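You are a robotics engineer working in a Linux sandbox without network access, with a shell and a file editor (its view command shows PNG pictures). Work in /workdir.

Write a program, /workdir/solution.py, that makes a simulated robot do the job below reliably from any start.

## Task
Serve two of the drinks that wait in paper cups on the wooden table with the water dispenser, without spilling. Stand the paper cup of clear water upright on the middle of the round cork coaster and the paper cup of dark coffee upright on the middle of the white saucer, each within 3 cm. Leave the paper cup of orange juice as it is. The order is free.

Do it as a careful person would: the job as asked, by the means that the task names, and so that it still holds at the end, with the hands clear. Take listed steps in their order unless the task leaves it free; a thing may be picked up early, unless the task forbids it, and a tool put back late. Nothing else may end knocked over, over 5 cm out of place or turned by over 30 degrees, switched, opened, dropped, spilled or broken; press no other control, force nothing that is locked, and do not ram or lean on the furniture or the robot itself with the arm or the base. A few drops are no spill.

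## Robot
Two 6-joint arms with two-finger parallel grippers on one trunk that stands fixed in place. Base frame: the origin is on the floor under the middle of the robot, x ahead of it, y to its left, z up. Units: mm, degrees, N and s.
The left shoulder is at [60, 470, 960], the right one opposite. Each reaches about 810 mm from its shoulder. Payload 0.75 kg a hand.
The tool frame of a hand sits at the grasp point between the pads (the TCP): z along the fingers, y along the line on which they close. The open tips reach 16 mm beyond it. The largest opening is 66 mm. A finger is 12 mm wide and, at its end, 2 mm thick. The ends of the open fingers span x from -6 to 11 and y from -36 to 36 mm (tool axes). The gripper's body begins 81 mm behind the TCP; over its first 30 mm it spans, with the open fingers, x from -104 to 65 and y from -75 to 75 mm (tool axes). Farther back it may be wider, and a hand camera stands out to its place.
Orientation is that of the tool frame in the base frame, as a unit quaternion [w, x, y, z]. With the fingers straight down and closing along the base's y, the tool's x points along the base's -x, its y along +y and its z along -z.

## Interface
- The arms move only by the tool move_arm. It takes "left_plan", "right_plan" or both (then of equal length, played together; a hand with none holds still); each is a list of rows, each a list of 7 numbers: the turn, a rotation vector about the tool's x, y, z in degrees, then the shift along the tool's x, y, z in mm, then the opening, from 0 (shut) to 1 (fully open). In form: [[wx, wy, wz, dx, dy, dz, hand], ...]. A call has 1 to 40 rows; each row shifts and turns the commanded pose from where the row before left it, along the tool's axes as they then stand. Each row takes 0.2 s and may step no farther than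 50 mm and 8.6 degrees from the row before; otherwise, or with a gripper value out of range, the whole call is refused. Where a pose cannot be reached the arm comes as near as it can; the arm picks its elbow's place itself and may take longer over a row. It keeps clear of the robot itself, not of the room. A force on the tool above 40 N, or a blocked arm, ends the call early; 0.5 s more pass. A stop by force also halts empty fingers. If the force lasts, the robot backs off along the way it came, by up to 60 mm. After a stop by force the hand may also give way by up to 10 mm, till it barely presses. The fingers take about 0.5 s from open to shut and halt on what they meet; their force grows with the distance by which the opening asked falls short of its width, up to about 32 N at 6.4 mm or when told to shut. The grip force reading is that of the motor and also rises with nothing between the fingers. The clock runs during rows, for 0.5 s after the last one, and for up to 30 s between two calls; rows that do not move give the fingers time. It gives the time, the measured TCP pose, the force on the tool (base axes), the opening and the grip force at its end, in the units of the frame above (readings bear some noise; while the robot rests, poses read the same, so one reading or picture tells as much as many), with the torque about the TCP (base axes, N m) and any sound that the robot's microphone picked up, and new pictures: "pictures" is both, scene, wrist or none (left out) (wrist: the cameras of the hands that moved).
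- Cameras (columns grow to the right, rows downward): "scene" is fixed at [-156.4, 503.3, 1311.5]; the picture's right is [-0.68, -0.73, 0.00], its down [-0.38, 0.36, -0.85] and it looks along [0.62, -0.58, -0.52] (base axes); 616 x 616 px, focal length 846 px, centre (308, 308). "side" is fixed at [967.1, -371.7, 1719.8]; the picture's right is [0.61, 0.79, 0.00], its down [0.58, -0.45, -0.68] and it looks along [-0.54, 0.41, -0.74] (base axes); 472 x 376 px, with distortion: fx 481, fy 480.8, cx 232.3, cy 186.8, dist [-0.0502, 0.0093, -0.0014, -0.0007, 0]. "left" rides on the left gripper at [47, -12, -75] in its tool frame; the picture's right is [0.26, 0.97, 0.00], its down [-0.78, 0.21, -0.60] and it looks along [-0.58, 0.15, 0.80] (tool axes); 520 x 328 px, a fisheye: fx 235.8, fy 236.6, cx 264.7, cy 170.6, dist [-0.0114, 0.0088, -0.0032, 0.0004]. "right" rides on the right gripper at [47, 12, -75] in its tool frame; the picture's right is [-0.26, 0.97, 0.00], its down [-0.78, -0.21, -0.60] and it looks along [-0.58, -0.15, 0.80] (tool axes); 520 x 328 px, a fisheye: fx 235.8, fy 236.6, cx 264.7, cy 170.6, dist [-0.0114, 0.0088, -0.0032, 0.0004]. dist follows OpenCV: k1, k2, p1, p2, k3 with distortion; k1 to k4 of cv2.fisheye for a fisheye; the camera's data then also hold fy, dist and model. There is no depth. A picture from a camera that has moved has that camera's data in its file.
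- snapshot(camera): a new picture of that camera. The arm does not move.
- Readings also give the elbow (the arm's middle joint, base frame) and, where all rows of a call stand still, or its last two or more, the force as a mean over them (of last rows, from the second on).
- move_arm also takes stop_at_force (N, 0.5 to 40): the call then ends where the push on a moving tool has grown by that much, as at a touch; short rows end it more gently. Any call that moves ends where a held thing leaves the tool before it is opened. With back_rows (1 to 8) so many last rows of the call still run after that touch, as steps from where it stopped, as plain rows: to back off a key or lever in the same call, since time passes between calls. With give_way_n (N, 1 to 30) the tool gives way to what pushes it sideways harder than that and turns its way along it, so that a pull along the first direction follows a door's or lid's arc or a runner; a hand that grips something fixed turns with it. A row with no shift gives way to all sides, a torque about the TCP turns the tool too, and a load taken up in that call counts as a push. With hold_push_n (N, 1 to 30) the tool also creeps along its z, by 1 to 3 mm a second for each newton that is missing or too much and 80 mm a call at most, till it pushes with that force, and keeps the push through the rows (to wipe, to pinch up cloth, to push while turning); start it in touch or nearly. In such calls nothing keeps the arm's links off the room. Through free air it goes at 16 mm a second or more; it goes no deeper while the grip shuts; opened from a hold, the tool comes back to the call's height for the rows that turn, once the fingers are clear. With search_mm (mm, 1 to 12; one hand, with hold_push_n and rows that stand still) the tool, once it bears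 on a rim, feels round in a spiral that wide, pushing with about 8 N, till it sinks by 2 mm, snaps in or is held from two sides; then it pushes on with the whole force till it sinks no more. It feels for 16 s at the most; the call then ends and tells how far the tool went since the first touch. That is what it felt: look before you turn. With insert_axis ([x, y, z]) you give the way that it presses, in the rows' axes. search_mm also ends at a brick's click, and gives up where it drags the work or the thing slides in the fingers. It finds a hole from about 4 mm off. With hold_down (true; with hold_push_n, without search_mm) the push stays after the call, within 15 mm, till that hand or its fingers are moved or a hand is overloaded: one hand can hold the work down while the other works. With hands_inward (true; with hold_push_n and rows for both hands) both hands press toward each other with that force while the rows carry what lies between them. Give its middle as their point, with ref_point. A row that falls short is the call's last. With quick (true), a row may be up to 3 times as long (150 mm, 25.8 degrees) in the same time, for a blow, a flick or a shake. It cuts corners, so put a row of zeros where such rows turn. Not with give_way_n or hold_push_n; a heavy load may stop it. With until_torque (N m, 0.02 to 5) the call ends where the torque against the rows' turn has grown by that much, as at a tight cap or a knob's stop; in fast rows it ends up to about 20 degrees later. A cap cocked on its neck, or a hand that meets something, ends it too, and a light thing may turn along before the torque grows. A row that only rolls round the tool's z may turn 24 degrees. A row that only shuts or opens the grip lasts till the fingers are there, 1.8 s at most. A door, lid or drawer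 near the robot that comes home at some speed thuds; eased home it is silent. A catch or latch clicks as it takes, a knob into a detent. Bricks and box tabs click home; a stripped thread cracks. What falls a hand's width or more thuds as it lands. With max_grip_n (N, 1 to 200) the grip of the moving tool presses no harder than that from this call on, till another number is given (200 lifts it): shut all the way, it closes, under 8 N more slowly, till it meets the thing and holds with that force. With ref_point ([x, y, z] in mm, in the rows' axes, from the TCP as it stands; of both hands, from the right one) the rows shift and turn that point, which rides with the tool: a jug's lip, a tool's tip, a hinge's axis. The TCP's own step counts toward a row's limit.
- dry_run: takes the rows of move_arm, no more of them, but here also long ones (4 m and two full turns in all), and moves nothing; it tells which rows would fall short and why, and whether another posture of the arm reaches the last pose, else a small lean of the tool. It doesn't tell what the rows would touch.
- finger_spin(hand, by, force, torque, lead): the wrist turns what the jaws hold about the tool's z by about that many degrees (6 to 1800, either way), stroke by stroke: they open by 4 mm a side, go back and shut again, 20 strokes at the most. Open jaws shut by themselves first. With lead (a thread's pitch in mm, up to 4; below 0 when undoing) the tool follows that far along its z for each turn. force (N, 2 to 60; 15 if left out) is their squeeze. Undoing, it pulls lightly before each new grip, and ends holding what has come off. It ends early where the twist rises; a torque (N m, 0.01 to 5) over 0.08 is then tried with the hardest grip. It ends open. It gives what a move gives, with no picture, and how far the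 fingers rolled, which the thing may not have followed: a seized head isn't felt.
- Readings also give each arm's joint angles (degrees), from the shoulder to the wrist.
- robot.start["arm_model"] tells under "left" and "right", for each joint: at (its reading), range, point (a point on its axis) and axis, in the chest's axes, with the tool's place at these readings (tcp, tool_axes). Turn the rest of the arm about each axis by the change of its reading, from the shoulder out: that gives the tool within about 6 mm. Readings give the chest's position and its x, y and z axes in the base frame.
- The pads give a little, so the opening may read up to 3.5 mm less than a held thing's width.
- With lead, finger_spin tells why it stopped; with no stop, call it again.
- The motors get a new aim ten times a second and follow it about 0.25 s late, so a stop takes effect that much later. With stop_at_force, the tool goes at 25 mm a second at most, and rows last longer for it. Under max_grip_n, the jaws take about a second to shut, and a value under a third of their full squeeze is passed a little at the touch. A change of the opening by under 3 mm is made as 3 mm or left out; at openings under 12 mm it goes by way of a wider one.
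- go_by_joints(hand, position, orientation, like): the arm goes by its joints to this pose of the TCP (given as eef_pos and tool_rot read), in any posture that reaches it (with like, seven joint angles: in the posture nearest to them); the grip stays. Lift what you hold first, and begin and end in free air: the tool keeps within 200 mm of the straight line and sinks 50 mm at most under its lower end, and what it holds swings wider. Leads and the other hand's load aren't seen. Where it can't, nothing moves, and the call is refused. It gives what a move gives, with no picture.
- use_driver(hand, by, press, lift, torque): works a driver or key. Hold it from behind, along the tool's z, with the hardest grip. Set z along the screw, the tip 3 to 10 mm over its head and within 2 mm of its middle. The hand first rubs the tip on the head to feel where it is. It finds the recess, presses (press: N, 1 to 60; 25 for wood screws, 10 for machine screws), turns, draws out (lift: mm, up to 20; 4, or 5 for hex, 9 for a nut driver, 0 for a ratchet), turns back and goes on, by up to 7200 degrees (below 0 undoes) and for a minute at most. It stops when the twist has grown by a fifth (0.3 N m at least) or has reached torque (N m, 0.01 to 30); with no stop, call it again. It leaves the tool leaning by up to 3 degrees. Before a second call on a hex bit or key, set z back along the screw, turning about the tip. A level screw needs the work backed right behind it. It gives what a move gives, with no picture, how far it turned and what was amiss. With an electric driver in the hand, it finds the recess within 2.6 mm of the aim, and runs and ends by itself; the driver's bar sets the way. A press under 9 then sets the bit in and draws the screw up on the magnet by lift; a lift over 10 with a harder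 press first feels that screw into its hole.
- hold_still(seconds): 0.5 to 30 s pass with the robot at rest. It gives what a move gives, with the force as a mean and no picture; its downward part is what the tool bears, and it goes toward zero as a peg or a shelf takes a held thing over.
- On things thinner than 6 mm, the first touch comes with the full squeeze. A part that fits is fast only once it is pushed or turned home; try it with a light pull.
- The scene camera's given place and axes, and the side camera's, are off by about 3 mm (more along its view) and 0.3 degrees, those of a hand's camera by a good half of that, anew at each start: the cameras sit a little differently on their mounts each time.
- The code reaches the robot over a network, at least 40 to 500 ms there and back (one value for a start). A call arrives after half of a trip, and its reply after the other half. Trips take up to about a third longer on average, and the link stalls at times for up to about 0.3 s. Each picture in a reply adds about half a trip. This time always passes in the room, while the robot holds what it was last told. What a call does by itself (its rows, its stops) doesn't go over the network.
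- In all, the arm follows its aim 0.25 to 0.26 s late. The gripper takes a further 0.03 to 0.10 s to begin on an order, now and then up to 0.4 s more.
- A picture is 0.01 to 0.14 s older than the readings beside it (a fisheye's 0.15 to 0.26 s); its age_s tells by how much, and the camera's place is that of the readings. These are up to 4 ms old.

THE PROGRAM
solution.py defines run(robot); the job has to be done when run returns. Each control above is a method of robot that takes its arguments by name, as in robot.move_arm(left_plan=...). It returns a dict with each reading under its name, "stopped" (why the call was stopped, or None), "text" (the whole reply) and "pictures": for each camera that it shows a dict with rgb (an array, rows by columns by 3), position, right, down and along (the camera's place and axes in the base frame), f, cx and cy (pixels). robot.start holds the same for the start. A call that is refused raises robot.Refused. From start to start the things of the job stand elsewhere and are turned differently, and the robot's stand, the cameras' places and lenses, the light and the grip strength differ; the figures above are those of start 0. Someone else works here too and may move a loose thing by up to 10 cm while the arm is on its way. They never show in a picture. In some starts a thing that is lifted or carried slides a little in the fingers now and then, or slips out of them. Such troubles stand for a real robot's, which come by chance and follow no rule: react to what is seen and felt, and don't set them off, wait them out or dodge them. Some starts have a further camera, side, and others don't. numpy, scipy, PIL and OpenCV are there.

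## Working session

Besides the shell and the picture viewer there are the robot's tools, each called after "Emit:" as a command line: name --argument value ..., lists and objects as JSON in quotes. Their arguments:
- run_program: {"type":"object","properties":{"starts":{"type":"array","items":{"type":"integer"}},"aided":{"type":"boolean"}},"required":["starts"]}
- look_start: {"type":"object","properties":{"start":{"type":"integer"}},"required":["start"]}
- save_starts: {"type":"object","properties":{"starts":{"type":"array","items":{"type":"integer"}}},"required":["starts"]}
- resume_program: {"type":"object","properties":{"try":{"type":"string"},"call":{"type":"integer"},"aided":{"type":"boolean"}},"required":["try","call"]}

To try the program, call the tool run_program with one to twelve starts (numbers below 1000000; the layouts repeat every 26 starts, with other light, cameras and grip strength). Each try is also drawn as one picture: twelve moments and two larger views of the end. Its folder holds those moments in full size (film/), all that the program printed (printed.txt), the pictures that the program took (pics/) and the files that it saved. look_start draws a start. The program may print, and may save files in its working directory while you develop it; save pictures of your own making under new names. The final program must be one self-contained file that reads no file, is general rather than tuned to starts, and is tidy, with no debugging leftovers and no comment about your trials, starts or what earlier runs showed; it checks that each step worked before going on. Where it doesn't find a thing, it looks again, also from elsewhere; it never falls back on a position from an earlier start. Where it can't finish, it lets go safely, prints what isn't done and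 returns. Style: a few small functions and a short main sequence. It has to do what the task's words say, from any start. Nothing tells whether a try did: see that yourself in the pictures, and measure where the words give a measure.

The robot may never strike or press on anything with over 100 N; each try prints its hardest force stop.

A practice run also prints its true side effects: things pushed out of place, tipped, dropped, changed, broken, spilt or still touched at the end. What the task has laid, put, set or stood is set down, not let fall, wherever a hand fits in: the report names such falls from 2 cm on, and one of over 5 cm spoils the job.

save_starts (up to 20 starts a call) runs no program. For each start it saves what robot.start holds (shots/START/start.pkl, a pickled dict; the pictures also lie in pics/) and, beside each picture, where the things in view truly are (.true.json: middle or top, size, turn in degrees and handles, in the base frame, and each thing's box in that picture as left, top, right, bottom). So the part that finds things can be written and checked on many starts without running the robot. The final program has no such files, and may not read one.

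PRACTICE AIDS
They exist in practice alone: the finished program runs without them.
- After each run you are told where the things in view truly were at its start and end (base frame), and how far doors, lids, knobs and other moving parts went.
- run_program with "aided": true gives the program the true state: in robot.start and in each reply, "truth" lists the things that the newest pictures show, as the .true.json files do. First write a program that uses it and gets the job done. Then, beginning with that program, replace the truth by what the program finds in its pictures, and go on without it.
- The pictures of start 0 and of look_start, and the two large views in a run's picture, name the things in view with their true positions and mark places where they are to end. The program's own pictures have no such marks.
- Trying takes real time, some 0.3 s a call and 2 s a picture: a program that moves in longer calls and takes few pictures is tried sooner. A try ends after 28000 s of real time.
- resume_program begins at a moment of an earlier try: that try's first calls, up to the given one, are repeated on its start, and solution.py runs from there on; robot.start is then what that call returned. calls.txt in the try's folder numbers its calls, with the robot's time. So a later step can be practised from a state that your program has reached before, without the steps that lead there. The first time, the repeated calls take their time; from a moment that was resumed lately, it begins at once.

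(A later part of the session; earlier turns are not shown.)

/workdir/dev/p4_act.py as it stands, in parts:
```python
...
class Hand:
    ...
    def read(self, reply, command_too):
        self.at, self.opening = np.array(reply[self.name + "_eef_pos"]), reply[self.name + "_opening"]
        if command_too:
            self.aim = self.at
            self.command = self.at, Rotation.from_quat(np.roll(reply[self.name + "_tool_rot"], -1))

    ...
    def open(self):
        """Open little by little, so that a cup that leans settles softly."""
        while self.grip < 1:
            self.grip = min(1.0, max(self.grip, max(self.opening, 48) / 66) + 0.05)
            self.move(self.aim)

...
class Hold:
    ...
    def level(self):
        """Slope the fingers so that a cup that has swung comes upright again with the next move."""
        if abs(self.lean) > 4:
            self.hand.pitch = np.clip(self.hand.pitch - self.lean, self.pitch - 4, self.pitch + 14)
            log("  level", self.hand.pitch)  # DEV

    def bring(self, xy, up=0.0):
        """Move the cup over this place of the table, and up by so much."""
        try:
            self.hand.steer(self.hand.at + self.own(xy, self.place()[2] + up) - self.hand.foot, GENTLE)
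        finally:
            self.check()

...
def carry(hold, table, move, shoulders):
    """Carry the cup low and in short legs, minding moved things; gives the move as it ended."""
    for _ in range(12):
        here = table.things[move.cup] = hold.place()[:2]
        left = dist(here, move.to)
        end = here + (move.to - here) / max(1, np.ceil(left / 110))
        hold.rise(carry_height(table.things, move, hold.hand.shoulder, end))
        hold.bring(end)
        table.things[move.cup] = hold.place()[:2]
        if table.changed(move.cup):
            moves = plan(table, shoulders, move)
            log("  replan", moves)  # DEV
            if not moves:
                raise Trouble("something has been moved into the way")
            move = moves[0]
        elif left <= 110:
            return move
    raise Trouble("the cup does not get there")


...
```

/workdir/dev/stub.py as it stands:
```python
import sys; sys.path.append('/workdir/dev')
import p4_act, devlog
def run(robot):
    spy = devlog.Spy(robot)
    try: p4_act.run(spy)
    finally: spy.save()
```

```bash
cd /workdir; python - <<'E'
import glob,re,numpy as np
E=[]
for f in sorted(glob.glob('runs/0[23]*/log.txt')):
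    for l in open(f):
        m=re.search(r'\s+error \[(.*)\]',l)
        if m:
            e=np.array(m[1].split(),float); E.append(e)
            if np.hypot(*e[:2])>18: print(f,e)
E=np.array(E); np.set_printoptions(precision=1,suppress=True)
print(len(E),E.mean(0),E.std(0),E.min(0),E.max(0))
E
f=runs/031_start57/log.txt; awk '/grasp rel/{c++} c==1' $f | grep -v "look\|saucer \[.*;" | head -60 | cut -c1-170;  f=runs/031_start62/log.txt; awk '/grasp rel/{c++} c==2' $f | grep -v "look\|saucer \[.*;" | head -60 | cut -c1-170
```

```text
runs/021_start32/log.txt [  6.4 -30.3   3.6]
runs/024_start32/log.txt [  5.6 -29.5   3.8]
runs/026_start32/log.txt [  6.3 -30.7   3.4]
runs/026_start58/log.txt [  3.9 -27.5   2.6]
runs/026_start58/log.txt [  1.  -26.5   2.9]
runs/026_start58/log.txt [  0.2 -29.4   3.2]
runs/027_start32/log.txt [  6.1 -29.2   2.7]
runs/027_start58/log.txt [  2.3 -27.2   3. ]
runs/027_start84/log.txt [ -2.3 -25.2   2.8]
runs/028_start110/log.txt [  2.2 -23.6   4.2]
runs/028_start32/log.txt [  6.8 -30.2   3.3]
runs/028_start58/log.txt [  1.6 -26.8   2.7]
runs/028_start84/log.txt [ -3.  -25.8   2.8]
runs/029_start110/log.txt [  2.7 -23.3   4. ]
runs/029_start32/log.txt [  6.2 -29.8   3.4]
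runs/029_start58/log.txt [  2.6 -26.2   2.6]
runs/029_start84/log.txt [ -2.4 -25.5   3.1]
runs/030_start110/log.txt [  2.9 -22.9   3.9]
runs/030_start32/log.txt [  6.3 -29.5   3.4]
runs/030_start58/log.txt [  2.9 -27.    3.2]
runs/030_start84/log.txt [ -2.4 -25.6   2.9]
runs/031_start54/log.txt [  7.3 -17.1   2.9]
121 [ 2.  -6.2 -0.3] [ 5.3 12.8  4.4] [-10.2 -30.7  -9.4] [10.8 15.2  7.8]
  grasp rel [-4.3 -0.2 46.2]
#36 t52.5 L 18 rows d [0. 0. 0.] at [533.3 184.  803. ] open 51.5 3.7 F [ 2.5 -2.3 -6.9] j456 [  0.  -10.8  -1.3]  
        TRUE paper cup [533.0, 178.0, 791.0] tilt 0
#37 t54.3 L 6 rows d [0. 0. 0.] at [533.5 183.6 803.4] open 51.5 4.5 F [ 2.7 -1.2 -7.7] j456 [  0.  -10.8  -1.3]  
        TRUE paper cup [534.0, 178.0, 791.0] tilt 0
#38  error [-4.5  9.2  3.4]
#39 t57.8 L 11 rows d [-34.5   0.6 -27.3] at [532.8 184.4 841.4] open 53.1 3.9 F [ -0.9   0.3 -11.5] j456 [-0.9 -4.4  0.1]  
        TRUE paper cup [534.0, 178.0, 823.0] tilt 10
#40  slip match 0.96 slide -6.80 swing -11.7 lean -10.9 open 53.1 place [542.9 167.  782.7]
#41 t59.7 L 5 rows d [ -2.9   0.1 -14.6] at [528.8 187.  856.8] open 53.1 3.6 F [15.  -8.  -9.7] j456 [-0.1 -4.  -0.8]  
        TRUE paper cup [531.0, 181.0, 839.0] tilt 11
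#42  slip match 0.95 slide -6.89 swing -12.0 lean -12.0 open 53.1 place [539.9 169.1 798.3]
#43 t65.2 L 23 rows d [ 34.4 -84.1 -45. ] at [435.6 153.6 862.8] open 53.1 3.7 F [ 13.8  -8.6 -10. ] j456 [-0.8 -9.6  0. ]  
        TRUE paper cup [436.0, 148.0, 845.0] tilt 11
#44  slip match 0.95 slide -6.90 swing -12.1 lean -12.3 open 53.1 place [443.9 133.9 804.3]
#47 t72.0 L 22 rows d [ 21.4 -91.4 -28.8] at [346.  114.7 867.2] open 53.1 3.7 F [  9.5  -8.6 -10.4] j456 [  1.6 -12.4  -2.3]  
        TRUE paper cup [346.0, 110.0, 849.0] tilt 12
#48  slip match 0.91 slide -7.44 swing -13.2 lean -13.4 open 53.1 place [351.4  93.  808.5]
#51        TRUE paper cup [345.0, 111.0, 849.0] tilt 12
  slip match 0.91 slide -7.45 swing -13.1 lean -13.4 open 53.1 place [351.3  93.  808.5]
  disc 0.38 seen-guess [ 5.6 -7.  -0.9]
  nudge 0.0
#53 t75.7 L 4 rows d [ 1.4 -4.8 -1.9] at [339.1 114.  865.6] open 53.1 4.0 F [  9.1 -12.1  -8. ] j456 [  0.6 -12.8  -1.3]  
        TRUE paper cup [339.0, 110.0, 847.0] tilt 11
#54  slip match 0.91 slide -7.48 swing -13.2 lean -13.3 open 53.1 place [349.1  97.  806.8]
  level 52.32289308601068
#55 t81.2 L 23 rows d [18.9  1.1 20.8] at [338.8 114.7 848.6] open 53.1 3.1 F [-9.6 10.4  1.6] j456 [ 2.   4.  -3.4]  
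        TRUE paper cup [338.0, 114.0, 830.0] tilt 1
#56  slip match 0.92 slide -7.24 swing -12.8 lean -1.2 open 53.1 place [341.5 107.3 788. ]
#57 t83.5 L 7 rows d [-0.8  1.1 22. ] at [348.5 104.6 830.5] open 53.1 3.5 F [-7.4  9.6  4.2] j456 [ 0.   2.7 -1.2]  
        TRUE paper cup [347.0, 104.0, 812.0] tilt 1
#58  slip match 0.95 slide -6.70 swing -11.4 lean 0.6 open 53.1 place [350.1  98.6 770.4]
#59 t85.2 L 4 rows d [ 2.2 -0.3  6.2] at [350.3 103.3 825.1] open 53.1 4.1 F [-6.7  9.1  3.4] j456 [ 0.1  2.  -1.3]  
        TRUE paper cup [349.0, 102.0, 806.0] tilt 1
#60  slip match 0.96 slide -6.52 swing -10.9 lean 1.1 open 53.1 place [351.6  97.7 765.2]
#61 t86.7 L 3 rows d [ 1.5 -0.9  2.7] at [351.3 102.4 821.1] open 53.1 3.1 F [-6.7  8.6  4.5] j456 [-0.9  1.4 -0.2]  
        TRUE paper cup [350.0, 101.0, 803.0] tilt 1
#62  slip match 0.96 slide -6.51 swing -10.8 lean 1.1 open 53.1 place [352.5  96.8 761.2]
#63 t88.2 L 3 rows d [ 2.5 -1.2  1.9] at [351.4 100.4 821. ] open 53.1 3.1 F [-0.3  3.1  4.8] j456 [-1.2  0.7 -0.1]  
        TRUE paper cup [349.0, 99.0, 802.0] tilt 1
#64  slip match 0.96 slide -6.54 swing -10.8 lean 0.7 open 53.1 place [353.   94.5 761. ]
#65 t89.7 L 3 rows d [ 4.1 -0.1  0.6] at [350.8 100.7 820.2] open 53.1 2.9 F [ 2.9 -3.7  6.1] j456 [-1.4 -0.1  0.2]  
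#66        TRUE paper cup [349.0, 100.0, 802.0] tilt 1
  slip match 0.96 slide -6.54 swing -10.8 lean 0.3 open 53.1 place [352.6  94.5 760.3]
#67 t91.2 L 3 rows d [3.9 0.2 0.7] at [348.  102.9 817.5] open 53.1 4.3 F [ 1.9 -4.   4.3] j456 [-2.3 -0.8  1. ]  
        TRUE paper cup [347.0, 102.0, 799.0] tilt 1
#68  slip match 0.96 slide -6.50 swing -10.9 lean 0.3 open 53.1 place [349.8  96.7 757.6]
#69 t92.7 L 3 rows d [1.3 1.1 2.8] at [348.1 102.4 815. ] open 53.4 3.6 F [-0.5 -0.2  6.1] j456 [-4.1 -1.4  2.7]  
        TRUE paper cup [347.0, 102.0, 797.0] tilt 1
#70  slip match 0.96 slide -6.53 swing -10.7 lean 0.4 open 53.4 place [349.8  96.2 755.1]
#71 t94.2 L 3 rows d [1.6 1.3 2.6] at [349.9 102.  812.1] open 53.4 4.4 F [-4.6  4.   8.4] j456 [-2.6 -2.6  1.3]  
        TRUE paper cup [348.0, 102.0, 796.0] tilt 0
#72  slip match 0.96 slide -5.28 swing -9.8 lean 0.7 open 53.4 place [351.4  96.  753.4]
#73 t97.1 L 3 rows d [0. 0. 0.] at [350.3 101.8 812.4] open 57.0 1.4 F [-0.9  1.4  0.1] j456 [-0.9 -2.8 -0.5]  
#74 t98.3 L 3 rows d [0. 0. 0.] at [349.9 101.7 812.3] open 60.2 1.0 F [-1.5  0.8 -0.2] j456 [-4.1 -2.7  2.9]  
        TRUE paper cup [347.0, 102.0, 796.0] tilt 0
#75 t99.5 L 3 rows d [0. 0. 0.] at [349.7 101.4 812.7] open 63.4 0.1 F [ 1.9 -3.5  1. ] j456 [-4.3 -2.8  3.1]  
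#76 t100.7 L 3 rows d [0. 0. 0.] at [350.  101.6 812.7] open 65.9 0.0 F [-2.   2.2 -0.3] j456 [-2.4 -2.8  1.1]  
#77 t106.1 L 23 rows d [12.  -0.4  7.6] at [349.9 105.2 798.8] open 65.9 0.0 F [ 3.1 -3.6  5.3] j456 [ -0.3 -27.5  -0.9]  
  yaw -0.0
  grasp rel [-2.8 -2.  50.1]
#129 t159.3 L 18 rows d [0. 0. 0.] at [588.  119.9 789.5] open 50.6 4.5 F [ 0.1 -0.1  0.2] j456 [ 1.3 -4.7 -6.1]  
        TRUE paper cup [588.0, 125.0, 790.0] tilt 0
#130 t161.1 L 6 rows d [0. 0. 0.] at [588.  120.  789.6] open 50.6 4.7 F [ 0.8  0.  -0.4] j456 [ 1.3 -4.6 -6.1]  
#131  error [  4.3 -11.9  -9.4]
#132 t164.1 L 9 rows d [-24.7   2.1 -18.6] at [583.3 120.5 799.3] open 52.9 3.6 F [ 16.9 -10.2 -12.2] j456 [ 3.2 -1.1 -8.1]  
        TRUE paper cup [585.0, 127.0, 794.0] tilt 10
#133  slip match 0.92 slide -8.70 swing -10.4 lean -8.5 open 52.9 place [599.  129.3 752.2]
#134 t166.4 L 8 rows d [-20.2   3.9 -20.7] at [583.8 123.7 827.2] open 52.9 3.3 F [ 17.1  -9.3 -11.9] j456 [  5.7   1.9 -10.8]  
        TRUE paper cup [583.0, 127.0, 822.0] tilt 10
#135  slip match 0.89 slide -8.77 swing -11.4 lean -9.4 open 52.9 place [600.2 131.9 780.3]
#136 t170.8 L 18 rows d [ -8.7 -78.7   3. ] at [539.7  62.2 831.4] open 52.9 3.4 F [-7.7  6.  -6.3] j456 [ 1.2  2.6 -6.2]  
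        TRUE paper cup [538.0, 62.0, 826.0] tilt 10
#137  slip match 0.87 slide -8.79 swing -11.4 lean -9.5 open 52.9 place [557.1  68.4 784.5]
#140 t176.9 L 19 rows d [-17.8 -77.3  15. ] at [502.  -10.  849.3] open 52.9 3.0 F [-15.3  16.8   1.2] j456 [-1.1  5.4 -3.7]  
        TRUE paper cup [500.0, -12.0, 845.0] tilt 12
#141  slip match 0.82 slide -8.91 swing -12.0 lean -11.8 open 52.9 place [521.5  -7.6 802.8]
#144  slip match 0.82 slide -8.92 swing -12.0 lean -11.8 open 52.9 place [521.5  -7.7 802.8]
  disc 0.27 seen-guess [ 0.2  9.7 -4. ]
        TRUE paper cup [500.0, -13.0, 845.0] tilt 12
  nudge 0.0
#146 t180.6 L 5 rows d [ 5.2 10.3 -5.6] at [501.7  -1.  839.4] open 52.9 3.1 F [ 9.  -9.6 -2. ] j456 [ 4.6  4.6 -9.4]  
        TRUE paper cup [501.0, -2.0, 835.0] tilt 11
#147  slip match 0.83 slide -8.94 swing -11.9 lean -10.9 open 52.9 place [513.3  -4.7 792.6]
  level 44.854686541159055
#148 t185.1 L 19 rows d [14.3  3.8 13.7] at [506.1   4.  830.2] open 52.9 3.5 F [-16.5  15.3   1. ] j456 [ 0.7 19.9 -6.3]  
        TRUE paper cup [503.0, 3.0, 824.0] tilt 2
#149  slip match 0.85 slide -8.89 swing -11.2 lean -0.6 open 52.9 place [511.    8.2 781.8]
#150 t187.1 L 6 rows d [-0.1 -2.3 17.4] at [514.4  -4.  817.1] open 52.9 3.2 F [-15.7  19.4   1.7] j456 [ 0.2 20.6 -5.6]  
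        TRUE paper cup [512.0, -5.0, 811.0] tilt 2
#151  slip match 0.89 slide -8.84 swing -10.6 lean 0.1 open 52.9 place [518.9   0.7 768.7]
#152 t188.7 L 4 rows d [ 2.6 -3.1  4.4] at [512.2  -5.2 811.3] open 52.9 3.4 F [-14.1  14.7   3.4] j456 [-0.3 20.6 -5.2]  
        TRUE paper cup [509.0, -6.0, 806.0] tilt 1
#153  slip match 0.90 slide -8.86 swing -10.5 lean 0.6 open 52.9 place [516.5  -0.  762.8]
#154 t190.1 L 3 rows d [ 0.6 -0.6  3.5] at [511.8  -6.5 806.8] open 52.9 3.0 F [-13.8  15.9   4.1] j456 [-0.5 20.6 -5.1]  
        TRUE paper cup [509.0, -8.0, 801.0] tilt 1
#155  slip match 0.91 slide -8.90 swing -10.5 lean 0.7 open 52.9 place [516.1  -1.1 758.3]
#156 t191.5 L 3 rows d [1.1 0.4 3.1] at [513.1  -8.2 805.2] open 52.9 2.8 F [-14.5  16.9   3.8] j456 [-0.6 20.6 -5.1]  
        TRUE paper cup [510.0, -9.0, 799.0] tilt 1
#157  slip match 0.91 slide -8.85 swing -10.5 lean 0.6 open 52.9 place [517.4  -2.9 756.8]
#158 t192.8 L 3 rows d [2.7 0.5 1.7] at [513.2  -9.  803.5] open 52.9 3.0 F [-10.4  10.    3.7] j456 [-0.3 20.3 -5.1]  
        TRUE paper cup [511.0, -10.0, 798.0] tilt 2
#159  slip match 0.91 slide -8.90 swing -10.6 lean 0.4 open 52.9 place [517.6  -4.  755. ]
#160 t194.2 L 3 rows d [3.4 1.1 1.1] at [513.5  -9.5 802.7] open 52.9 3.1 F [-2.4  2.   4.3] j456 [ 0.  20.  -5.6]  
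        TRUE paper cup [511.0, -10.0, 797.0] tilt 2
#161  slip match 0.91 slide -8.84 swing -10.5 lean 0.4 open 52.9 place [517.9  -4.5 754.3]
#162 t195.6 L 3 rows d [3.9 1.2 0.7] at [514.4  -9.1 802.2] open 52.9 2.7 F [ 5.4 -8.4  4.4] j456 [ 0.3 19.1 -6. ]  
        TRUE paper cup [512.0, -10.0, 796.0] tilt 1
#163  slip match 0.91 slide -8.62 swing -9.9 lean 0.4 open 52.9 place [518.8  -4.1 754. ]
#164 t197.0 L 3 rows d [4.1 0.2 0.4] at [512.9  -7.  797.7] open 52.9 3.2 F [ 8.6 -9.9  2.1] j456 [ 0.1 17.9 -5.7]  
        TRUE paper cup [511.0, -9.0, 796.0] tilt 0 | coaster [512.0, -6.0, 753.0] tilt 0
#165  slip match 0.93 slide -3.59 swing -9.3 lean 1.0 open 52.9 place [517.   -1.6 754.5]
#166 t198.4 L 3 rows d [0. 0. 0.] at [512.9  -6.3 796.7] open 56.4 1.7 F [ 5.9 -6.3  1.8] j456 [-0.2 17.9 -5.2]  
        TRUE paper cup [511.0, -8.0, 796.0] tilt 0
#167 t199.5 L 3 rows d [0. 0. 0.] at [512.   -5.3 795.5] open 59.6 0.9 F [ 5.2 -7.7  1.5] j456 [ 0.4 17.9 -5.9]  
#168 t200.7 L 3 rows d [0. 0. 0.] at [512.7  -4.5 794.9] open 63.5 0.1 F [ 0.3 -1.6  0.2] j456 [ 1.3 17.9 -6.8]  
#169 t201.8 L 3 rows d [0. 0. 0.] at [512.7  -4.3 794.6] open 63.5 0.0 F [ 0.2 -1.   1.6] j456 [ 1.3 18.  -6.8]  
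#170 t206.2 L 19 rows d [5.1 2.2 5.7] at [515.3  -2.2 787.2] open 63.7 0.3 F [ 7.3 -7.   0.7] j456 [ 0.9 -1.  -5.6]  
        TRUE paper cup [514.0, -4.0, 796.0] tilt 0 | coaster [512.0, -5.0, 753.0] tilt 0
  yaw -0.0
```

```bash
cd /workdir; python - <<'E'
p='dev/p4_act.py'; s=open(p).read()
s=s.replace('''hold.hand.shoulder, end))
        hold.bring(end)
''','''hold.hand.shoulder, end))
        hold.level()
        hold.bring(end)
''')
open(p,'w').write(s)
E
cp dev/stub.py solution.py
```

```text
(no output)
```

Emit:
run_program --starts '[41,43,26,36,29,54,56,57,62,63]' --aided true

```text
start 41: the program ran to its end; ended at 311 s after 237 calls; force stops 0; side effects: none; picture: runs/032_start41/film.png
truly, at the start (base frame, mm): paper cup middle [593.0, 69.0, 790.0], turned 83.0 degrees; coaster top [488.0, -42.0, 756.0], turned 150.0 degrees; paper cup middle [481.0, 202.0, 790.0], turned 145.0 degrees; saucer top [381.0, 67.0, 756.0], turned 46.0 degrees; coaster middle [488.0, -42.0, 753.0], turned 150.0 degrees; saucer middle [381.0, 67.0, 760.0], turned 46.0 degrees; paper cup middle [619.0, 436.0, 790.0], turned -45.0 degrees; hot tap lever middle [798.0, -29.0, 913.0], turned to -0.0 degrees (shut 0.0, open 13.0)
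truly, at the end (base frame, mm): paper cup middle [490.0, -50.0, 796.0], turned 72.0 degrees; coaster top [488.0, -42.0, 756.0], turned 150.0 degrees; paper cup middle [385.0, 64.0, 796.0], turned 124.0 degrees; saucer top [381.0, 67.0, 756.0], turned 45.0 degrees; paper cup middle [619.0, 436.0, 790.0], turned -45.0 degrees; saucer middle [381.0, 67.0, 760.0], turned 45.0 degrees; coaster middle [488.0, -42.0, 753.0], turned 150.0 degrees
truly, parts that move: hot tap lever turns from 0 (shut) to 13 (open) degrees: -0 at the start, -0 to -0 on the way, -0 at the end; cold tap lever turns from 0 (shut) to 13 (open) degrees: -0 at the start, -0 to -0 on the way, -0 at the end
The coffee is on the saucer.
The water is on the coaster.

start 43: the program ran to its end; ended at 343 s after 234 calls; force stops 0; side effects: none; picture: runs/032_start43/film.png
truly, at the start (base frame, mm): paper cup middle [584.0, 57.0, 790.0], turned 10.0 degrees; coaster top [543.0, -100.0, 756.0], turned 120.0 degrees; paper cup middle [503.0, 196.0, 790.0], turned -172.0 degrees; saucer top [338.0, 115.0, 756.0], turned -45.0 degrees; saucer middle [338.0, 115.0, 760.0], turned -45.0 degrees; coaster middle [543.0, -100.0, 753.0], turned 120.0 degrees; paper cup middle [593.0, 412.0, 790.0], turned -45.0 degrees
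truly, at the end (base frame, mm): paper cup middle [548.0, -101.0, 796.0], turned 2.0 degrees; coaster top [543.0, -100.0, 756.0], turned 119.0 degrees; paper cup middle [337.0, 111.0, 796.0], turned 165.0 degrees; saucer top [338.0, 115.0, 756.0], turned -45.0 degrees; paper cup middle [593.0, 412.0, 790.0], turned -45.0 degrees; saucer middle [338.0, 115.0, 760.0], turned -45.0 degrees; coaster middle [543.0, -100.0, 753.0], turned 119.0 degrees
truly, parts that move: hot tap lever turns from 0 (shut) to 13 (open) degrees: -0 at the start, -0 to -0 on the way, -0 at the end; cold tap lever turns from 0 (shut) to 13 (open) degrees: -0 at the start, -0 to -0 on the way, -0 at the end
The coffee is on the saucer.
The water is on the coaster.

start 26: the program ran to its end; ended at 242 s after 154 calls; force stops 0; side effects: none; picture: runs/032_start26/film.png
truly, at the start (base frame, mm): paper cup middle [543.0, 78.0, 790.0], turned -113.0 degrees; coaster top [471.0, -14.0, 756.0], turned 127.0 degrees; paper cup middle [441.0, 211.0, 790.0], turned 52.0 degrees; saucer top [302.0, 151.0, 756.0], turned -45.0 degrees; paper cup middle [556.0, 448.0, 790.0], turned -45.0 degrees; coaster middle [471.0, -14.0, 753.0], turned 127.0 degrees; saucer middle [302.0, 151.0, 760.0], turned -45.0 degrees
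truly, at the end (base frame, mm): paper cup middle [479.0, -14.0, 796.0], turned -123.0 degrees; coaster top [471.0, -14.0, 756.0], turned 127.0 degrees; paper cup middle [299.0, 150.0, 796.0], turned 31.0 degrees; saucer top [302.0, 151.0, 756.0], turned -45.0 degrees; saucer middle [302.0, 151.0, 760.0], turned -45.0 degrees
truly, parts that move: hot tap lever turns from 0 (shut) to 13 (open) degrees: -0 at the start, -0 to -0 on the way, -0 at the end; cold tap lever turns from 0 (shut) to 13 (open) degrees: -0 at the start, -0 to -0 on the way, -0 at the end
The coffee is on the saucer.
The water is on the coaster.

start 36: the program ran to its end; ended at 311 s after 248 calls; force stops 0; side effects: none; picture: runs/032_start36/film.png
truly, at the start (base frame, mm): paper cup middle [592.0, 128.0, 790.0], turned -155.0 degrees; coaster top [512.0, -7.0, 756.0], turned -23.0 degrees; paper cup middle [525.0, 255.0, 790.0], turned -177.0 degrees; saucer top [420.0, 148.0, 756.0], turned 132.0 degrees; saucer middle [420.0, 148.0, 760.0], turned 132.0 degrees; coaster middle [512.0, -7.0, 753.0], turned -23.0 degrees; paper cup middle [656.0, 419.0, 790.0], turned -45.0 degrees
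truly, at the end (base frame, mm): paper cup middle [529.0, -5.0, 796.0], turned -168.0 degrees; coaster top [512.0, -7.0, 756.0], turned -23.0 degrees; paper cup middle [422.0, 149.0, 796.0], turned 171.0 degrees; saucer top [420.0, 148.0, 756.0], turned 132.0 degrees; paper cup middle [656.0, 419.0, 790.0], turned -45.0 degrees; saucer middle [420.0, 148.0, 760.0], turned 132.0 degrees
truly, parts that move: hot tap lever turns from 0 (shut) to 13 (open) degrees: -0 at the start, -0 to -0 on the way, -0 at the end; cold tap lever turns from 0 (shut) to 13 (open) degrees: -0 at the start, -0 to -0 on the way, -0 at the end
The coffee is on the saucer.
The water is on the coaster.

start 29: the program ran to its end; ended at 231 s after 160 calls; force stops 0; side effects: none; picture: runs/032_start29/film.png
truly, at the start (base frame, mm): paper cup middle [606.0, 69.0, 790.0], turned 9.0 degrees; coaster top [532.0, -66.0, 756.0], turned 131.0 degrees; paper cup middle [531.0, 236.0, 790.0], turned 159.0 degrees; saucer top [356.0, 96.0, 756.0], turned -31.0 degrees; saucer middle [356.0, 96.0, 760.0], turned -31.0 degrees; coaster middle [532.0, -66.0, 753.0], turned 131.0 degrees; paper cup middle [640.0, 456.0, 790.0], turned -45.0 degrees
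truly, at the end (base frame, mm): paper cup middle [529.0, -67.0, 796.0], turned -7.0 degrees; coaster top [532.0, -66.0, 756.0], turned 131.0 degrees; paper cup middle [354.0, 93.0, 796.0], turned 135.0 degrees; saucer top [356.0, 96.0, 756.0], turned -31.0 degrees; paper cup middle [640.0, 456.0, 790.0], turned -45.0 degrees; saucer middle [356.0, 96.0, 760.0], turned -31.0 degrees; coaster middle [532.0, -66.0, 753.0], turned 131.0 degrees
truly, parts that move: hot tap lever turns from 0 (shut) to 13 (open) degrees: -0 at the start, -0 to -0 on the way, -0 at the end; cold tap lever turns from 0 (shut) to 13 (open) degrees: -0 at the start, -0 to -0 on the way, -0 at the end; dispenser power switch turns from -12 (shut) to 12 (open) degrees: -12 at the start, -12 to -12 on the way, -12 at the end
The coffee is on the saucer.
The water is on the coaster.

start 54: the program ran to its end; ended at 269 s after 168 calls; force stops 0; side effects: none; picture: runs/032_start54/film.png
truly, at the start (base frame, mm): paper cup middle [569.0, -57.0, 790.0], turned -146.0 degrees; coaster top [409.0, -133.0, 756.0], turned -38.0 degrees; paper cup middle [535.0, 209.0, 790.0], turned -176.0 degrees; saucer top [350.0, 114.0, 756.0], turned -56.0 degrees; coaster middle [409.0, -133.0, 753.0], turned -38.0 degrees; saucer middle [350.0, 114.0, 760.0], turned -56.0 degrees; hot tap lever middle [763.0, -136.0, 913.0], turned to -0.0 degrees (shut 0.0, open 13.0)
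truly, at the end (base frame, mm): paper cup middle [415.0, -126.0, 796.0], turned -143.0 degrees; coaster top [408.0, -134.0, 756.0], turned -38.0 degrees; paper cup middle [353.0, 116.0, 796.0], turned 164.0 degrees; saucer top [350.0, 114.0, 756.0], turned -56.0 degrees; paper cup middle [624.0, 370.0, 790.0], turned -45.0 degrees; coaster middle [408.0, -134.0, 753.0], turned -38.0 degrees; saucer middle [350.0, 114.0, 760.0], turned -56.0 degrees; hot tap lever middle [763.0, -136.0, 913.0], turned to -0.0 degrees (shut 0.0, open 13.0)
truly, parts that move: hot tap lever turns from 0 (shut) to 13 (open) degrees: -0 at the start, -0 to -0 on the way, -0 at the end; cold tap lever turns from 0 (shut) to 13 (open) degrees: -0 at the start, -0 to -0 on the way, -0 at the end; dispenser power switch turns from -12 (shut) to 12 (open) degrees: -12 at the start, -12 to -12 on the way, -12 at the end
The coffee is on the saucer.
The water is on the coaster.

start 56: the program ran to its end; ended at 401 s after 237 calls; force stops 0; side effects: none; picture: runs/032_start56/film.png
truly, at the start (base frame, mm): paper cup middle [617.0, 70.0, 790.0], turned 97.0 degrees; coaster top [479.0, -1.0, 756.0], turned -36.0 degrees; paper cup middle [561.0, 193.0, 790.0], turned -160.0 degrees; saucer top [363.0, 92.0, 756.0], turned -43.0 degrees; saucer middle [363.0, 92.0, 760.0], turned -43.0 degrees; coaster middle [479.0, -1.0, 753.0], turned -36.0 degrees; paper cup middle [617.0, 433.0, 790.0], turned -45.0 degrees
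truly, at the end (base frame, mm): paper cup middle [479.0, -2.0, 796.0], turned 83.0 degrees; coaster top [480.0, -1.0, 756.0], turned -36.0 degrees; paper cup middle [357.0, 90.0, 796.0], turned 175.0 degrees; saucer top [363.0, 92.0, 756.0], turned -43.0 degrees; paper cup middle [617.0, 433.0, 790.0], turned -45.0 degrees; saucer middle [363.0, 92.0, 760.0], turned -43.0 degrees
truly, parts that move: hot tap lever turns from 0 (shut) to 13 (open) degrees: -0 at the start, -0 to -0 on the way, -0 at the end; cold tap lever turns from 0 (shut) to 13 (open) degrees: -0 at the start, -0 to -0 on the way, -0 at the end
The coffee is on the saucer.
The water is on the coaster.

start 57: the program ran to its end; ended at 204 s after 165 calls; force stops 0; side effects: none; picture: runs/032_start57/film.png
truly, at the start (base frame, mm): paper cup middle [601.0, 51.0, 790.0], turned -66.0 degrees; coaster top [493.0, -51.0, 756.0], turned -136.0 degrees; paper cup middle [533.0, 180.0, 790.0], turned 159.0 degrees; saucer top [348.0, 105.0, 756.0], turned -45.0 degrees; coaster middle [493.0, -51.0, 753.0], turned -136.0 degrees; saucer middle [348.0, 105.0, 760.0], turned -45.0 degrees; paper cup middle [602.0, 402.0, 790.0], turned -45.0 degrees
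truly, at the end (base frame, mm): paper cup middle [491.0, -56.0, 796.0], turned -79.0 degrees; coaster top [492.0, -52.0, 756.0], turned -136.0 degrees; paper cup middle [346.0, 102.0, 796.0], turned 139.0 degrees; saucer top [348.0, 105.0, 756.0], turned -45.0 degrees; paper cup middle [602.0, 402.0, 790.0], turned -45.0 degrees; saucer middle [348.0, 105.0, 760.0], turned -45.0 degrees; coaster middle [492.0, -52.0, 753.0], turned -136.0 degrees
truly, parts that move: hot tap lever turns from 0 (shut) to 13 (open) degrees: -0 at the start, -0 to -0 on the way, -0 at the end; cold tap lever turns from 0 (shut) to 13 (open) degrees: -0 at the start, -0 to -0 on the way, -0 at the end
The coffee is on the saucer.
The water is on the coaster.

start 62: the program ran to its end; ended at 294 s after 248 calls; force stops 0; side effects: none; picture: runs/032_start62/film.png
truly, at the start (base frame, mm): paper cup middle [592.0, 128.0, 790.0], turned -155.0 degrees; coaster top [512.0, -7.0, 756.0], turned -23.0 degrees; paper cup middle [525.0, 255.0, 790.0], turned -177.0 degrees; saucer top [420.0, 149.0, 756.0], turned 132.0 degrees; saucer middle [420.0, 149.0, 760.0], turned 132.0 degrees; coaster middle [512.0, -7.0, 753.0], turned -23.0 degrees; paper cup middle [656.0, 419.0, 790.0], turned -45.0 degrees
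truly, at the end (base frame, mm): paper cup middle [521.0, -9.0, 796.0], turned -170.0 degrees; coaster top [513.0, -7.0, 756.0], turned -23.0 degrees; paper cup middle [416.0, 158.0, 796.0], turned 170.0 degrees; saucer top [420.0, 149.0, 756.0], turned 132.0 degrees; paper cup middle [656.0, 419.0, 790.0], turned -45.0 degrees; saucer middle [420.0, 149.0, 760.0], turned 132.0 degrees
truly, parts that move: hot tap lever turns from 0 (shut) to 13 (open) degrees: -0 at the start, -0 to -0 on the way, -0 at the end; cold tap lever turns from 0 (shut) to 13 (open) degrees: -0 at the start, -0 to -0 on the way, -0 at the end
The coffee is on the saucer.
The water is on the coaster.

start 63: the program ran to its end; ended at 345 s after 223 calls; force stops 0; side effects: none; picture: runs/032_start63/film.png
truly, at the start (base frame, mm): paper cup middle [617.0, 95.0, 790.0], turned -143.0 degrees; coaster top [597.0, -66.0, 756.0], turned -41.0 degrees; paper cup middle [520.0, 274.0, 790.0], turned 159.0 degrees; saucer top [376.0, 157.0, 756.0], turned -64.0 degrees; saucer middle [376.0, 157.0, 760.0], turned -64.0 degrees; coaster middle [597.0, -66.0, 753.0], turned -41.0 degrees; paper cup middle [661.0, 477.0, 790.0], turned -45.0 degrees
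truly, at the end (base frame, mm): paper cup middle [598.0, -62.0, 796.0], turned -155.0 degrees; coaster top [597.0, -66.0, 756.0], turned -41.0 degrees; paper cup middle [374.0, 157.0, 796.0], turned 139.0 degrees; saucer top [376.0, 157.0, 756.0], turned -64.0 degrees; paper cup middle [661.0, 477.0, 790.0], turned -45.0 degrees; saucer middle [376.0, 157.0, 760.0], turned -64.0 degrees; coaster middle [597.0, -66.0, 753.0], turned -41.0 degrees
truly, parts that move: hot tap lever turns from 0 (shut) to 13 (open) degrees: -0 at the start, -0 to -0 on the way, -0 at the end; cold tap lever turns from 0 (shut) to 13 (open) degrees: -0 at the start, -0 to -0 on the way, -0 at the end; dispenser power switch turns from -12 (shut) to 12 (open) degrees: -12 at the start, -12 to -12 on the way, -12 at the end; dispenser heat switch turns from -12 (shut) to 12 (open) degrees: -12 at the start, -12 to -12 on the way, -12 at the end
The coffee is on the saucer.
The water is on the coaster.
```

```bash
cd /workdir; python dev/t_exit.py runs/032_* | cut -c1-250;  f=runs/032_start36/log.txt; awk '/grasp rel/{c++} c==2' $f | grep -v "look\|saucer \[.*;" | head -75 | cut -c1-170
```

```text
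== runs/032_start26
 grasp [-5.5 -1. 47.1] slide 0 tilt max 2 lev [] | down 14/2(14/-2) 10/2(10/-2) 7/1(7/-1) 6/0(6/0) | out 5,4,39 4,-1,37 13,-1,46 27,-1,59 44,2,76 | moved [299, 150, 796, 0] [299, 150, 796, 0]
 grasp [-5.5 1. 46.3] slide -0 tilt max 2 lev [] | down 22/2(22/-2) 11/2(10/-2) 7/2(6/-2) 6/0(5/0) | out 2,1,44 2,-1,38 21,-0,40 29,-0,57 47,-1,73 | moved [479, -14, 796, 0] [479, -14, 796, 0]
== runs/032_start29
 grasp [-6.5 -2.1 45.4] slide 0 tilt max 5 lev [39] | down 9/4(9/3) 8/4(8/3) 8/5(8/4) 8/5(8/4) | out -0,-2,45 5,-1,37 20,1,39 34,3,60 51,3,67 | moved [356, 90, 798, 5] [356, 90, 798, 5]
 grasp [-5.8 -2.3 47.7] slide -6 tilt max 5 lev [] | down 12/5(8/-2) 8/4(4/-2) 7/3(3/-1) 7/2(3/0) | out 1,-0,41 5,1,33 25,0,47 29,1,55 42,1,69 | moved [527, -68, 797, 2] [527, -68, 797, 2]
== runs/032_start36
 grasp [-4.1 1.1 44.8] slide 0 tilt max 2 lev [] | down 12/2(12/-2) 4/1(5/-2) 0/1(0/-0) 0/0(0/0) | out 3,4,46 6,-1,37 19,-2,40 28,0,55 50,-1,68 | moved [573, 303, 790, 0] [573, 303, 790, 0]
 grasp [-4.1 2.2 46.7] slide -1 tilt max 6 lev [41] | down 6/1(5/1) 6/0(5/0) 6/0(5/-0) 6/0(5/-1) | out 1,3,44 6,-3,41 21,0,37 29,0,55 50,-3,69 | moved [527, -8, 796, 0] [529, -5, 796, 0]
 grasp [-4.8 -0.2 46. ] slide -1 tilt max 3 lev [39] | down 7/1(7/-0) 6/1(7/-1) 6/0(6/-2) 6/0(7/-2) | out 3,1,43 4,0,36 20,-2,40 29,-0,55 51,-2,69 | moved [423, 150, 796, 0] [423, 150, 796, 0]
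== runs/032_start41
 grasp [-5.3 -0.1 49. ] slide -0 tilt max 2 lev [] | down 8/2(8/-1) 4/2(5/-1) 0/1(1/-1) 0/0(0/1) | out 4,-1,42 4,-1,38 15,-1,43 28,-0,54 50,-0,70 | moved [533, 261, 790, 0] [533, 261, 790, 0]
 grasp [-4.2 -0.5 46.9] slide -1 tilt max 3 lev [39] | down 6/1(3/0) 6/0(3/0) 6/0(3/-0) 6/0(4/-1) | out 6,-0,41 9,-2,32 18,0,43 39,2,61 51,2,69 | moved [490, -51, 796, 0] [490, -51, 796, 0]
 grasp [-3.4 -0.9 46.5] slide 0 tilt max 2 lev [] | down 19/2(19/-3) 12/2(12/-2) 7/1(6/-1) 6/0(6/-0) | out 4,-0,42 4,-1,38 17,-2,43 28,1,55 52,1,69 | moved [384, 63, 796, 0] [384, 63, 796, 0]
== runs/032_start43
 grasp [-5.9 0.6 47. ] slide -8 tilt max 4 lev [38] | down 13/2(13/-1) 10/2(9/-1) 7/1(6/-0) 6/0(5/2) | out -0,-1,44 4,-1,38 21,-1,40 31,-0,54 51,0,71 | moved [334, 109, 796, 0] [334, 109, 796, 0]
 grasp [-4.6 0.2 45.5] slide -0 tilt max 3 lev [] | down 13/3(13/-3) 5/3(5/-2) 1/1(-0/-1) 0/0(-1/0) | out 2,-3,47 5,1,37 21,1,39 28,1,54 52,0,69 | moved [558, 38, 790, 0] [558, 38, 790, 0]
 grasp [-3.6 -0.5 49. ] slide -16 tilt max 18 lev [48, 48] | down 13/6(10/-4) 8/6(6/-4) 8/6(5/-3) 8/5(5/-3) | out 8,-1,42 14,-2,36 12,0,38 28,0,56 50,1,69 | moved [543, -106, 798, 5] [548, -101, 796, 0]
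== runs/032_start54
 grasp [-2.7 0.9 47.2] slide -0 tilt max 2 lev [38] | down 6/1(5/1) 6/0(4/-0) 6/0(4/-1) 6/0(4/-1) | out 6,1,36 8,1,36 19,-0,41 29,-1,54 50,-2,70 | moved [415, -126, 796, 0] [415, -126, 796, 0]
 grasp [-5.4 -0.8 44.9] slide -10 tilt max 6 lev [39, 46] | down 9/1(8/-1) 7/1(6/-1) 6/0(6/-0) 6/0(5/-0) | out 6,-4,39 7,1,35 18,0,41 30,0,55 50,-1,70 | moved [353, 116, 796, 0] [353, 116, 796, 0]
== runs/032_start56
 grasp [-3.9 2.4 46.1] slide 0 tilt max 3 lev [] | down 10/3(9/-2) 6/3(4/-2) 1/2(-1/-0) 0/1(-1/2) | out 4,1,46 7,2,35 19,-0,41 29,-0,55 51,0,67 | moved [554, 243, 790, 1] [554, 243, 790, 1]
 grasp [-3.9 0.9 45.5] slide -15 tilt max 3 lev [] | down 28/3(29/-3) 14/3(15/-2) 7/2(8/-2) 6/1(7/-0) | out 1,-1,48 1,-2,37 26,4,46 22,-3,52 48,-1,74 | moved [479, -2, 796, 1] [479, -2, 796, 1]
 grasp [-4. 0.1 45. ] slide 0 tilt max 2 lev [] | down 14/2(15/-2) 10/2(11/-2) 7/1(7/-2) 6/0(7/0) | out 2,1,44 4,1,38 20,0,42 35,0,57 46,-0,66 | moved [356, 90, 796, 0] [356, 90, 796, 0]
== runs/032_start57
 grasp [-6.1 -0.1 46.3] slide 0 tilt max 2 lev [] | down 15/2(14/-3) 11/2(10/-2) 7/2(7/-2) 6/0(6/-0) | out 12,0,45 1,-0,32 13,-0,42 34,0,60 49,0,64 | moved [346, 102, 796, 0] [346, 102, 796, 0]
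 grasp [-3.4 2.1 48.4] slide -2 tilt max 4 lev [51] | down 7/1(6/1) 6/1(4/0) 6/0(4/1) 6/0(4/-0) | out 13,1,18 8,1,27 10,-2,69 27,2,59 41,2,77 | moved [495, -54, 796, 0] [491, -56, 796, 0]
== runs/032_start62
 grasp [-1.3 -1.6 49.8] slide 0 tilt max 1 lev [] | down 7/1(7/-1) 2/1(3/-1) 0/0(0/0) 0/0(-0/0) | out -0,-1,44 6,-3,39 21,1,38 29,-2,56 50,-1,68 | moved [584, 289, 790, 0] [584, 289, 790, 0]
 grasp [-4.3 1.8 45.3] slide -0 tilt max 3 lev [39] | down 7/2(6/2) 6/1(6/1) 6/0(6/0) 6/0(7/-2) | out 8,-3,40 6,-4,41 19,0,42 34,-0,57 48,-1,64 | moved [520, -10, 796, 0] [520, -10, 796, 0]
 grasp [-5.7 -0.1 45.7] slide -19 tilt max 12 lev [45, 48] | down 18/8(12/-5) 14/7(8/-4) 8/6(3/-3) 7/2(1/1) | out -5,2,38 9,-3,31 17,-0,46 30,-1,55 49,-2,70 | moved [418, 160, 797, 2] [416, 158, 796, 0]
== runs/032_start63
 grasp [-5.5 0.3 45.2] slide -0 tilt max 6 lev [40] | down 9/6(10/2) 9/5(9/2) 7/3(8/-0) 7/1(7/-2) | out 4,-5,39 6,1,38 17,1,42 30,-0,54 52,-0,69 | moved [374, 157, 797, 1] [374, 157, 797, 1]
 grasp [-5.5 0.8 45.7] slide 0 tilt max 3 lev [] | down 20/2(19/-3) 9/2(8/-2) 1/2(-0/-2) 0/0(-1/0) | out 2,-3,46 6,1,40 22,1,40 26,2,56 48,-1,73 | moved [572, 21, 790, 0] [572, 21, 790, 0]
 grasp [-3. 0.7 46.3] slide -0 tilt max 2 lev [] | down 19/2(18/-2) 12/2(11/-2) 6/0(5/-0) 6/0(5/0) | out 5,2,46 7,-0,37 18,-2,38 31,-2,53 50,2,70 | moved [597, -62, 796, 0] [597, -62, 796, 0]
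  grasp rel [-4.1  2.2 46.7]
#98 t129.6 L 18 rows d [0. 0. 0.] at [589.  126.6 790.6] open 53.8 2.5 F [-2.1  1.2 -8.9] j456 [-2.6 -1.9 -2.4]  
        TRUE paper cup [595.0, 130.0, 791.0] tilt 0
#99 t131.4 L 6 rows d [0. 0. 0.] at [590.2 127.5 791.7] open 52.2 4.2 F [ 1.8 -2.3 -6.5] j456 [-0.9 -1.8 -4.1]  
        TRUE paper cup [595.0, 131.0, 791.0] tilt 0
#100  error [ 2.3 -5.  -8.8]
#101 t134.0 L 9 rows d [-24.7   2.  -18.7] at [591.7 126.3 818.6] open 51.7 3.8 F [ 12.6  -7.5 -11.4] j456 [ 0.7  1.1 -5.7]  
        TRUE paper cup [596.0, 128.0, 819.0] tilt 1
#102  slip match 0.96 slide 0.32 swing -1.4 lean -1.5 open 51.7 place [593.6 126.4 777.3]
#103 t135.6 L 3 rows d [-1.   0.2 -4.8] at [590.9 127.4 824.1] open 51.7 3.6 F [ 16.8 -10.4 -13.3] j456 [ 0.7  1.2 -5.7]  
        TRUE paper cup [594.0, 128.0, 824.0] tilt 1
#104        TRUE paper cup [594.0, 127.0, 824.0] tilt 1
  slip match 0.96 slide 0.34 swing -1.5 lean -1.9 open 51.7 place [593.  127.4 782.8]
#105 t140.3 L 19 rows d [ -9.5 -79.3   3.9] at [547.7  64.1 829.9] open 51.7 3.8 F [-4.2  5.1 -5. ] j456 [-6.6  2.3  1.8]  
        TRUE paper cup [549.0, 60.0, 830.0] tilt 1
#106  slip match 0.94 slide 0.37 swing -1.6 lean -2.1 open 51.7 place [550.   63.7 788.7]
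#109 t146.8 L 19 rows d [-18.6 -78.9  15.9] at [510.6 -10.2 846.4] open 51.7 4.2 F [-13.   17.1   1.9] j456 [-2.9  5.6 -1.8]  
        TRUE paper cup [512.0, -16.0, 846.0] tilt 6
#110  slip match 0.89 slide -0.56 swing -5.1 lean -7.1 open 51.7 place [515.9 -14.1 804.8]
#113  slip match 0.89 slide -0.56 swing -5.2 lean -7.2 open 51.7 place [516.  -14.2 804.9]
  disc 0.35 seen-guess [ 8.  16.6 -9.7]
  nudge 0.0
#115 t151.5 L 6 rows d [ 4.3 15.9 -3.9] at [517.9   0.9 840.6] open 51.7 4.1 F [ 7.9 -9.4 -1.3] j456 [ 1.   5.1 -5.6]  
        TRUE paper cup [520.0, -3.0, 840.0] tilt 5
#116  slip match 0.91 slide -0.58 swing -5.1 lean -6.7 open 51.7 place [508.8 -12.3 799. ]
  level 40.66543682045767
#117 t155.1 L 13 rows d [19.   1.8 14. ] at [517.7   6.1 823. ] open 51.7 3.8 F [-16.2  14.7   2.6] j456 [ 0.1 12.8 -5.1]  
        TRUE paper cup [519.0, 2.0, 822.0] tilt 1
#118        TRUE paper cup [520.0, 2.0, 822.0] tilt 1
  slip match 0.94 slide -0.67 swing -4.6 lean -0.0 open 51.7 place [504.7  -2.7 780.6]
#119 t157.1 L 5 rows d [ 3.1 -0.7 14.6] at [523.5   0.4 810.7] open 51.7 3.9 F [-15.2  16.7   3.6] j456 [ 0.1 12.9 -5.2]  
        TRUE paper cup [525.0, -4.0, 809.0] tilt 1
#120  slip match 0.95 slide -0.82 swing -4.0 lean 0.5 open 51.7 place [510.1  -8.1 768.2]
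#121 t158.7 L 3 rows d [ 3.  -0.8  3.9] at [523.1   0.7 804.5] open 51.7 3.6 F [-14.5  14.5   5.2] j456 [ 0.1 12.9 -5.2]  
        TRUE paper cup [525.0, -4.0, 803.0] tilt 1
#122  slip match 0.95 slide -0.87 swing -3.8 lean 1.1 open 51.7 place [509.4  -7.3 761.9]
#123 t160.2 L 3 rows d [ 0.9 -0.6  3.4] at [524.6  -0.6 802.1] open 51.7 3.9 F [-15.1  15.1   3.8] j456 [-0.1 12.9 -5. ]  
        TRUE paper cup [526.0, -5.0, 800.0] tilt 1
#124  slip match 0.95 slide -0.89 swing -3.7 lean 1.2 open 51.7 place [510.9  -8.6 759.5]
#125 t161.9 L 3 rows d [ 2.2 -0.9  1.9] at [524.4  -0.5 798.7] open 51.7 3.5 F [-13.1  16.2   5.5] j456 [-0.6 12.7 -4.4]  
        TRUE paper cup [526.0, -5.0, 797.0] tilt 1
#126  slip match 0.96 slide -0.90 swing -3.7 lean 1.3 open 51.7 place [510.6  -8.4 756. ]
#127 t163.5 L 3 rows d [ 2.  -0.8  2.2] at [524.7  -0.9 797.9] open 51.7 4.1 F [-14.5  15.7   6.4] j456 [-0.7 12.4 -4.4]  
        TRUE paper cup [527.0, -6.0, 796.0] tilt 1
#128  slip match 0.96 slide -0.91 swing -3.6 lean 1.1 open 51.7 place [511.   -8.9 755.2]
#129 t165.1 L 3 rows d [ 2.5 -0.8  1.7] at [524.8  -2.3 797.5] open 51.8 4.1 F [-15.8  15.8   5.5] j456 [ 0.4 12.2 -5.8]  
        TRUE paper cup [527.0, -7.0, 796.0] tilt 0
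#130  slip match 0.96 slide -0.97 swing -4.4 lean 0.1 open 51.8 place [511.8 -10.9 754.8]
#131 t166.8 L 3 rows d [ 3.9 -0.   0.3] at [525.2  -3.2 797.4] open 51.8 3.6 F [ 1.1 -1.7  5.6] j456 [ 0.6 11.8 -6. ]  
        TRUE paper cup [527.0, -8.0, 796.0] tilt 0 | coaster [512.0, -8.0, 753.0] tilt 0
#132  slip match 0.96 slide -0.95 swing -4.3 lean -0.0 open 51.8 place [512.3 -11.9 754.7]
#133 t168.6 L 3 rows d [ 4.6  0.3 -0.5] at [523.6  -1.7 794. ] open 51.7 3.9 F [ 9.4 -7.5  2.7] j456 [ 1.1 10.5 -6.5]  
#134  slip match 0.98 slide 2.86 swing -4.8 lean -0.9 open 51.7 place [511.1 -10.9 755.2]
#135 t170.6 L 3 rows d [0. 0. 0.] at [523.1  -0.2 792. ] open 55.2 2.8 F [ 5.2 -3.9  3.2] j456 [-1.6 10.2 -3.6]  
#136 t171.8 L 3 rows d [0. 0. 0.] at [522.1  -0.1 790.6] open 59.1 0.2 F [ 5.5 -7.1  2.6] j456 [-0.6 10.  -4.4]  
#137 t173.1 L 3 rows d [0. 0. 0.] at [520.9  -0.6 790.2] open 62.2 0.1 F [ 1.6 -3.9  3.3] j456 [ 1.4 10.2 -6.8]  
#138 t174.3 L 3 rows d [0. 0. 0.] at [522.1   0.3 790.5] open 65.9 0.0 F [ 2.4 -1.9  3.7] j456 [-0.8 10.  -4.4]  
#139 t175.6 L 3 rows d [0. 0. 0.] at [522.    0.4 790.2] open 65.9 0.0 F [ 1.7 -1.3  2.6] j456 [-0.8 10.  -4.4]  
#140 t178.8 L 13 rows d [ 0.2 -4.1  2.1] at [520.8  -5.7 792.1] open 65.9 0.0 F [ 4.4 -3.8  4.2] j456 [ 1.6 -0.1 -6.6]  
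  yaw -0.0
#142  cup fit 0.54 foot-tcp [  1.1   2.6 -43.9] lean [-3.1 -2.2]
#143 t180.6 L 3 rows d [0.2 2.6 0. ] at [521.2  -4.7 791.3] open 65.9 0.1 F [ 3.6 -2.7  4.2] j456 [ 1.5 -0.4 -6.2]  
#144 t181.8 L 3 rows d [0.1 1.7 0. ] at [521.   -4.5 790.8] open 65.9 0.2 F [ 3.5 -4.3  3.1] j456 [ 1.3 -0.4 -6. ]  
#145 t183.1 L 3 rows d [0.1 1.7 0. ] at [522.9  -2.9 790.7] open 65.9 0.1 F [ 5.3 -5.9  3.5] j456 [ 0.4 -1.1 -5.1]  
        TRUE paper cup [528.0, -5.0, 796.0] tilt 0
#146 t184.3 L 3 rows d [ 6.  -1.3  1. ] at [522.2   0.1 787.9] open 65.9 0.0 F [ 2.3 -2.   4.5] j456 [ 1.6 -1.9 -6.3]  
        TRUE paper cup [529.0, -5.0, 796.0] tilt 0
#147  cup fit 0.60 foot-tcp [  6.5  -3.1 -40.6] lean [-1.1 -5.6]
#148 t186.0 L 3 rows d [-0.3 -3.1 -0. ] at [522.1   0.2 787. ] open 65.9 0.0 F [ 3.4 -1.4  4.5] j456 [ 2.6 -1.9 -7.1]  
#149 t187.2 L 3 rows d [-0.3 -3.1  0. ] at [519.4  -1.6 786.6] open 65.9 0.1 F [-1.   1.3  3.5] j456 [ 2.2 -1.9 -6.7]  
#150 t188.9 L 5 rows d [-13.6   1.3 -21.4] at [508.6   6.7 785. ] open 65.9 0.1 F [ 14.7 -14.  -11.4] j456 [ 1.9 -1.1 -6.7]  
#151  cup fit 0.56 foot-tcp [ 21.    0.2 -37.4] lean [ 2.1 -3.7]
#152 t191.0 L 5 rows d [ -8.    0.9 -16.6] at [503.   11.5 801.9] open 65.9 0.1 F [ 13.6 -13.5 -11. ] j456 [ 3.2 -0.9 -8. ]  
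#153  cup fit 0.52 foot-tcp [ 28.8   0.1 -54.6] lean [ 1.8 -3.4]
#154 t193.1 L 5 rows d [  2.3  -0.1 -24.9] at [490.4  28.7 816.5] open 65.9 0.0 F [ 13.2 -13.5  -9.2] j456 [ 2.7 -2.  -7.5]  
```

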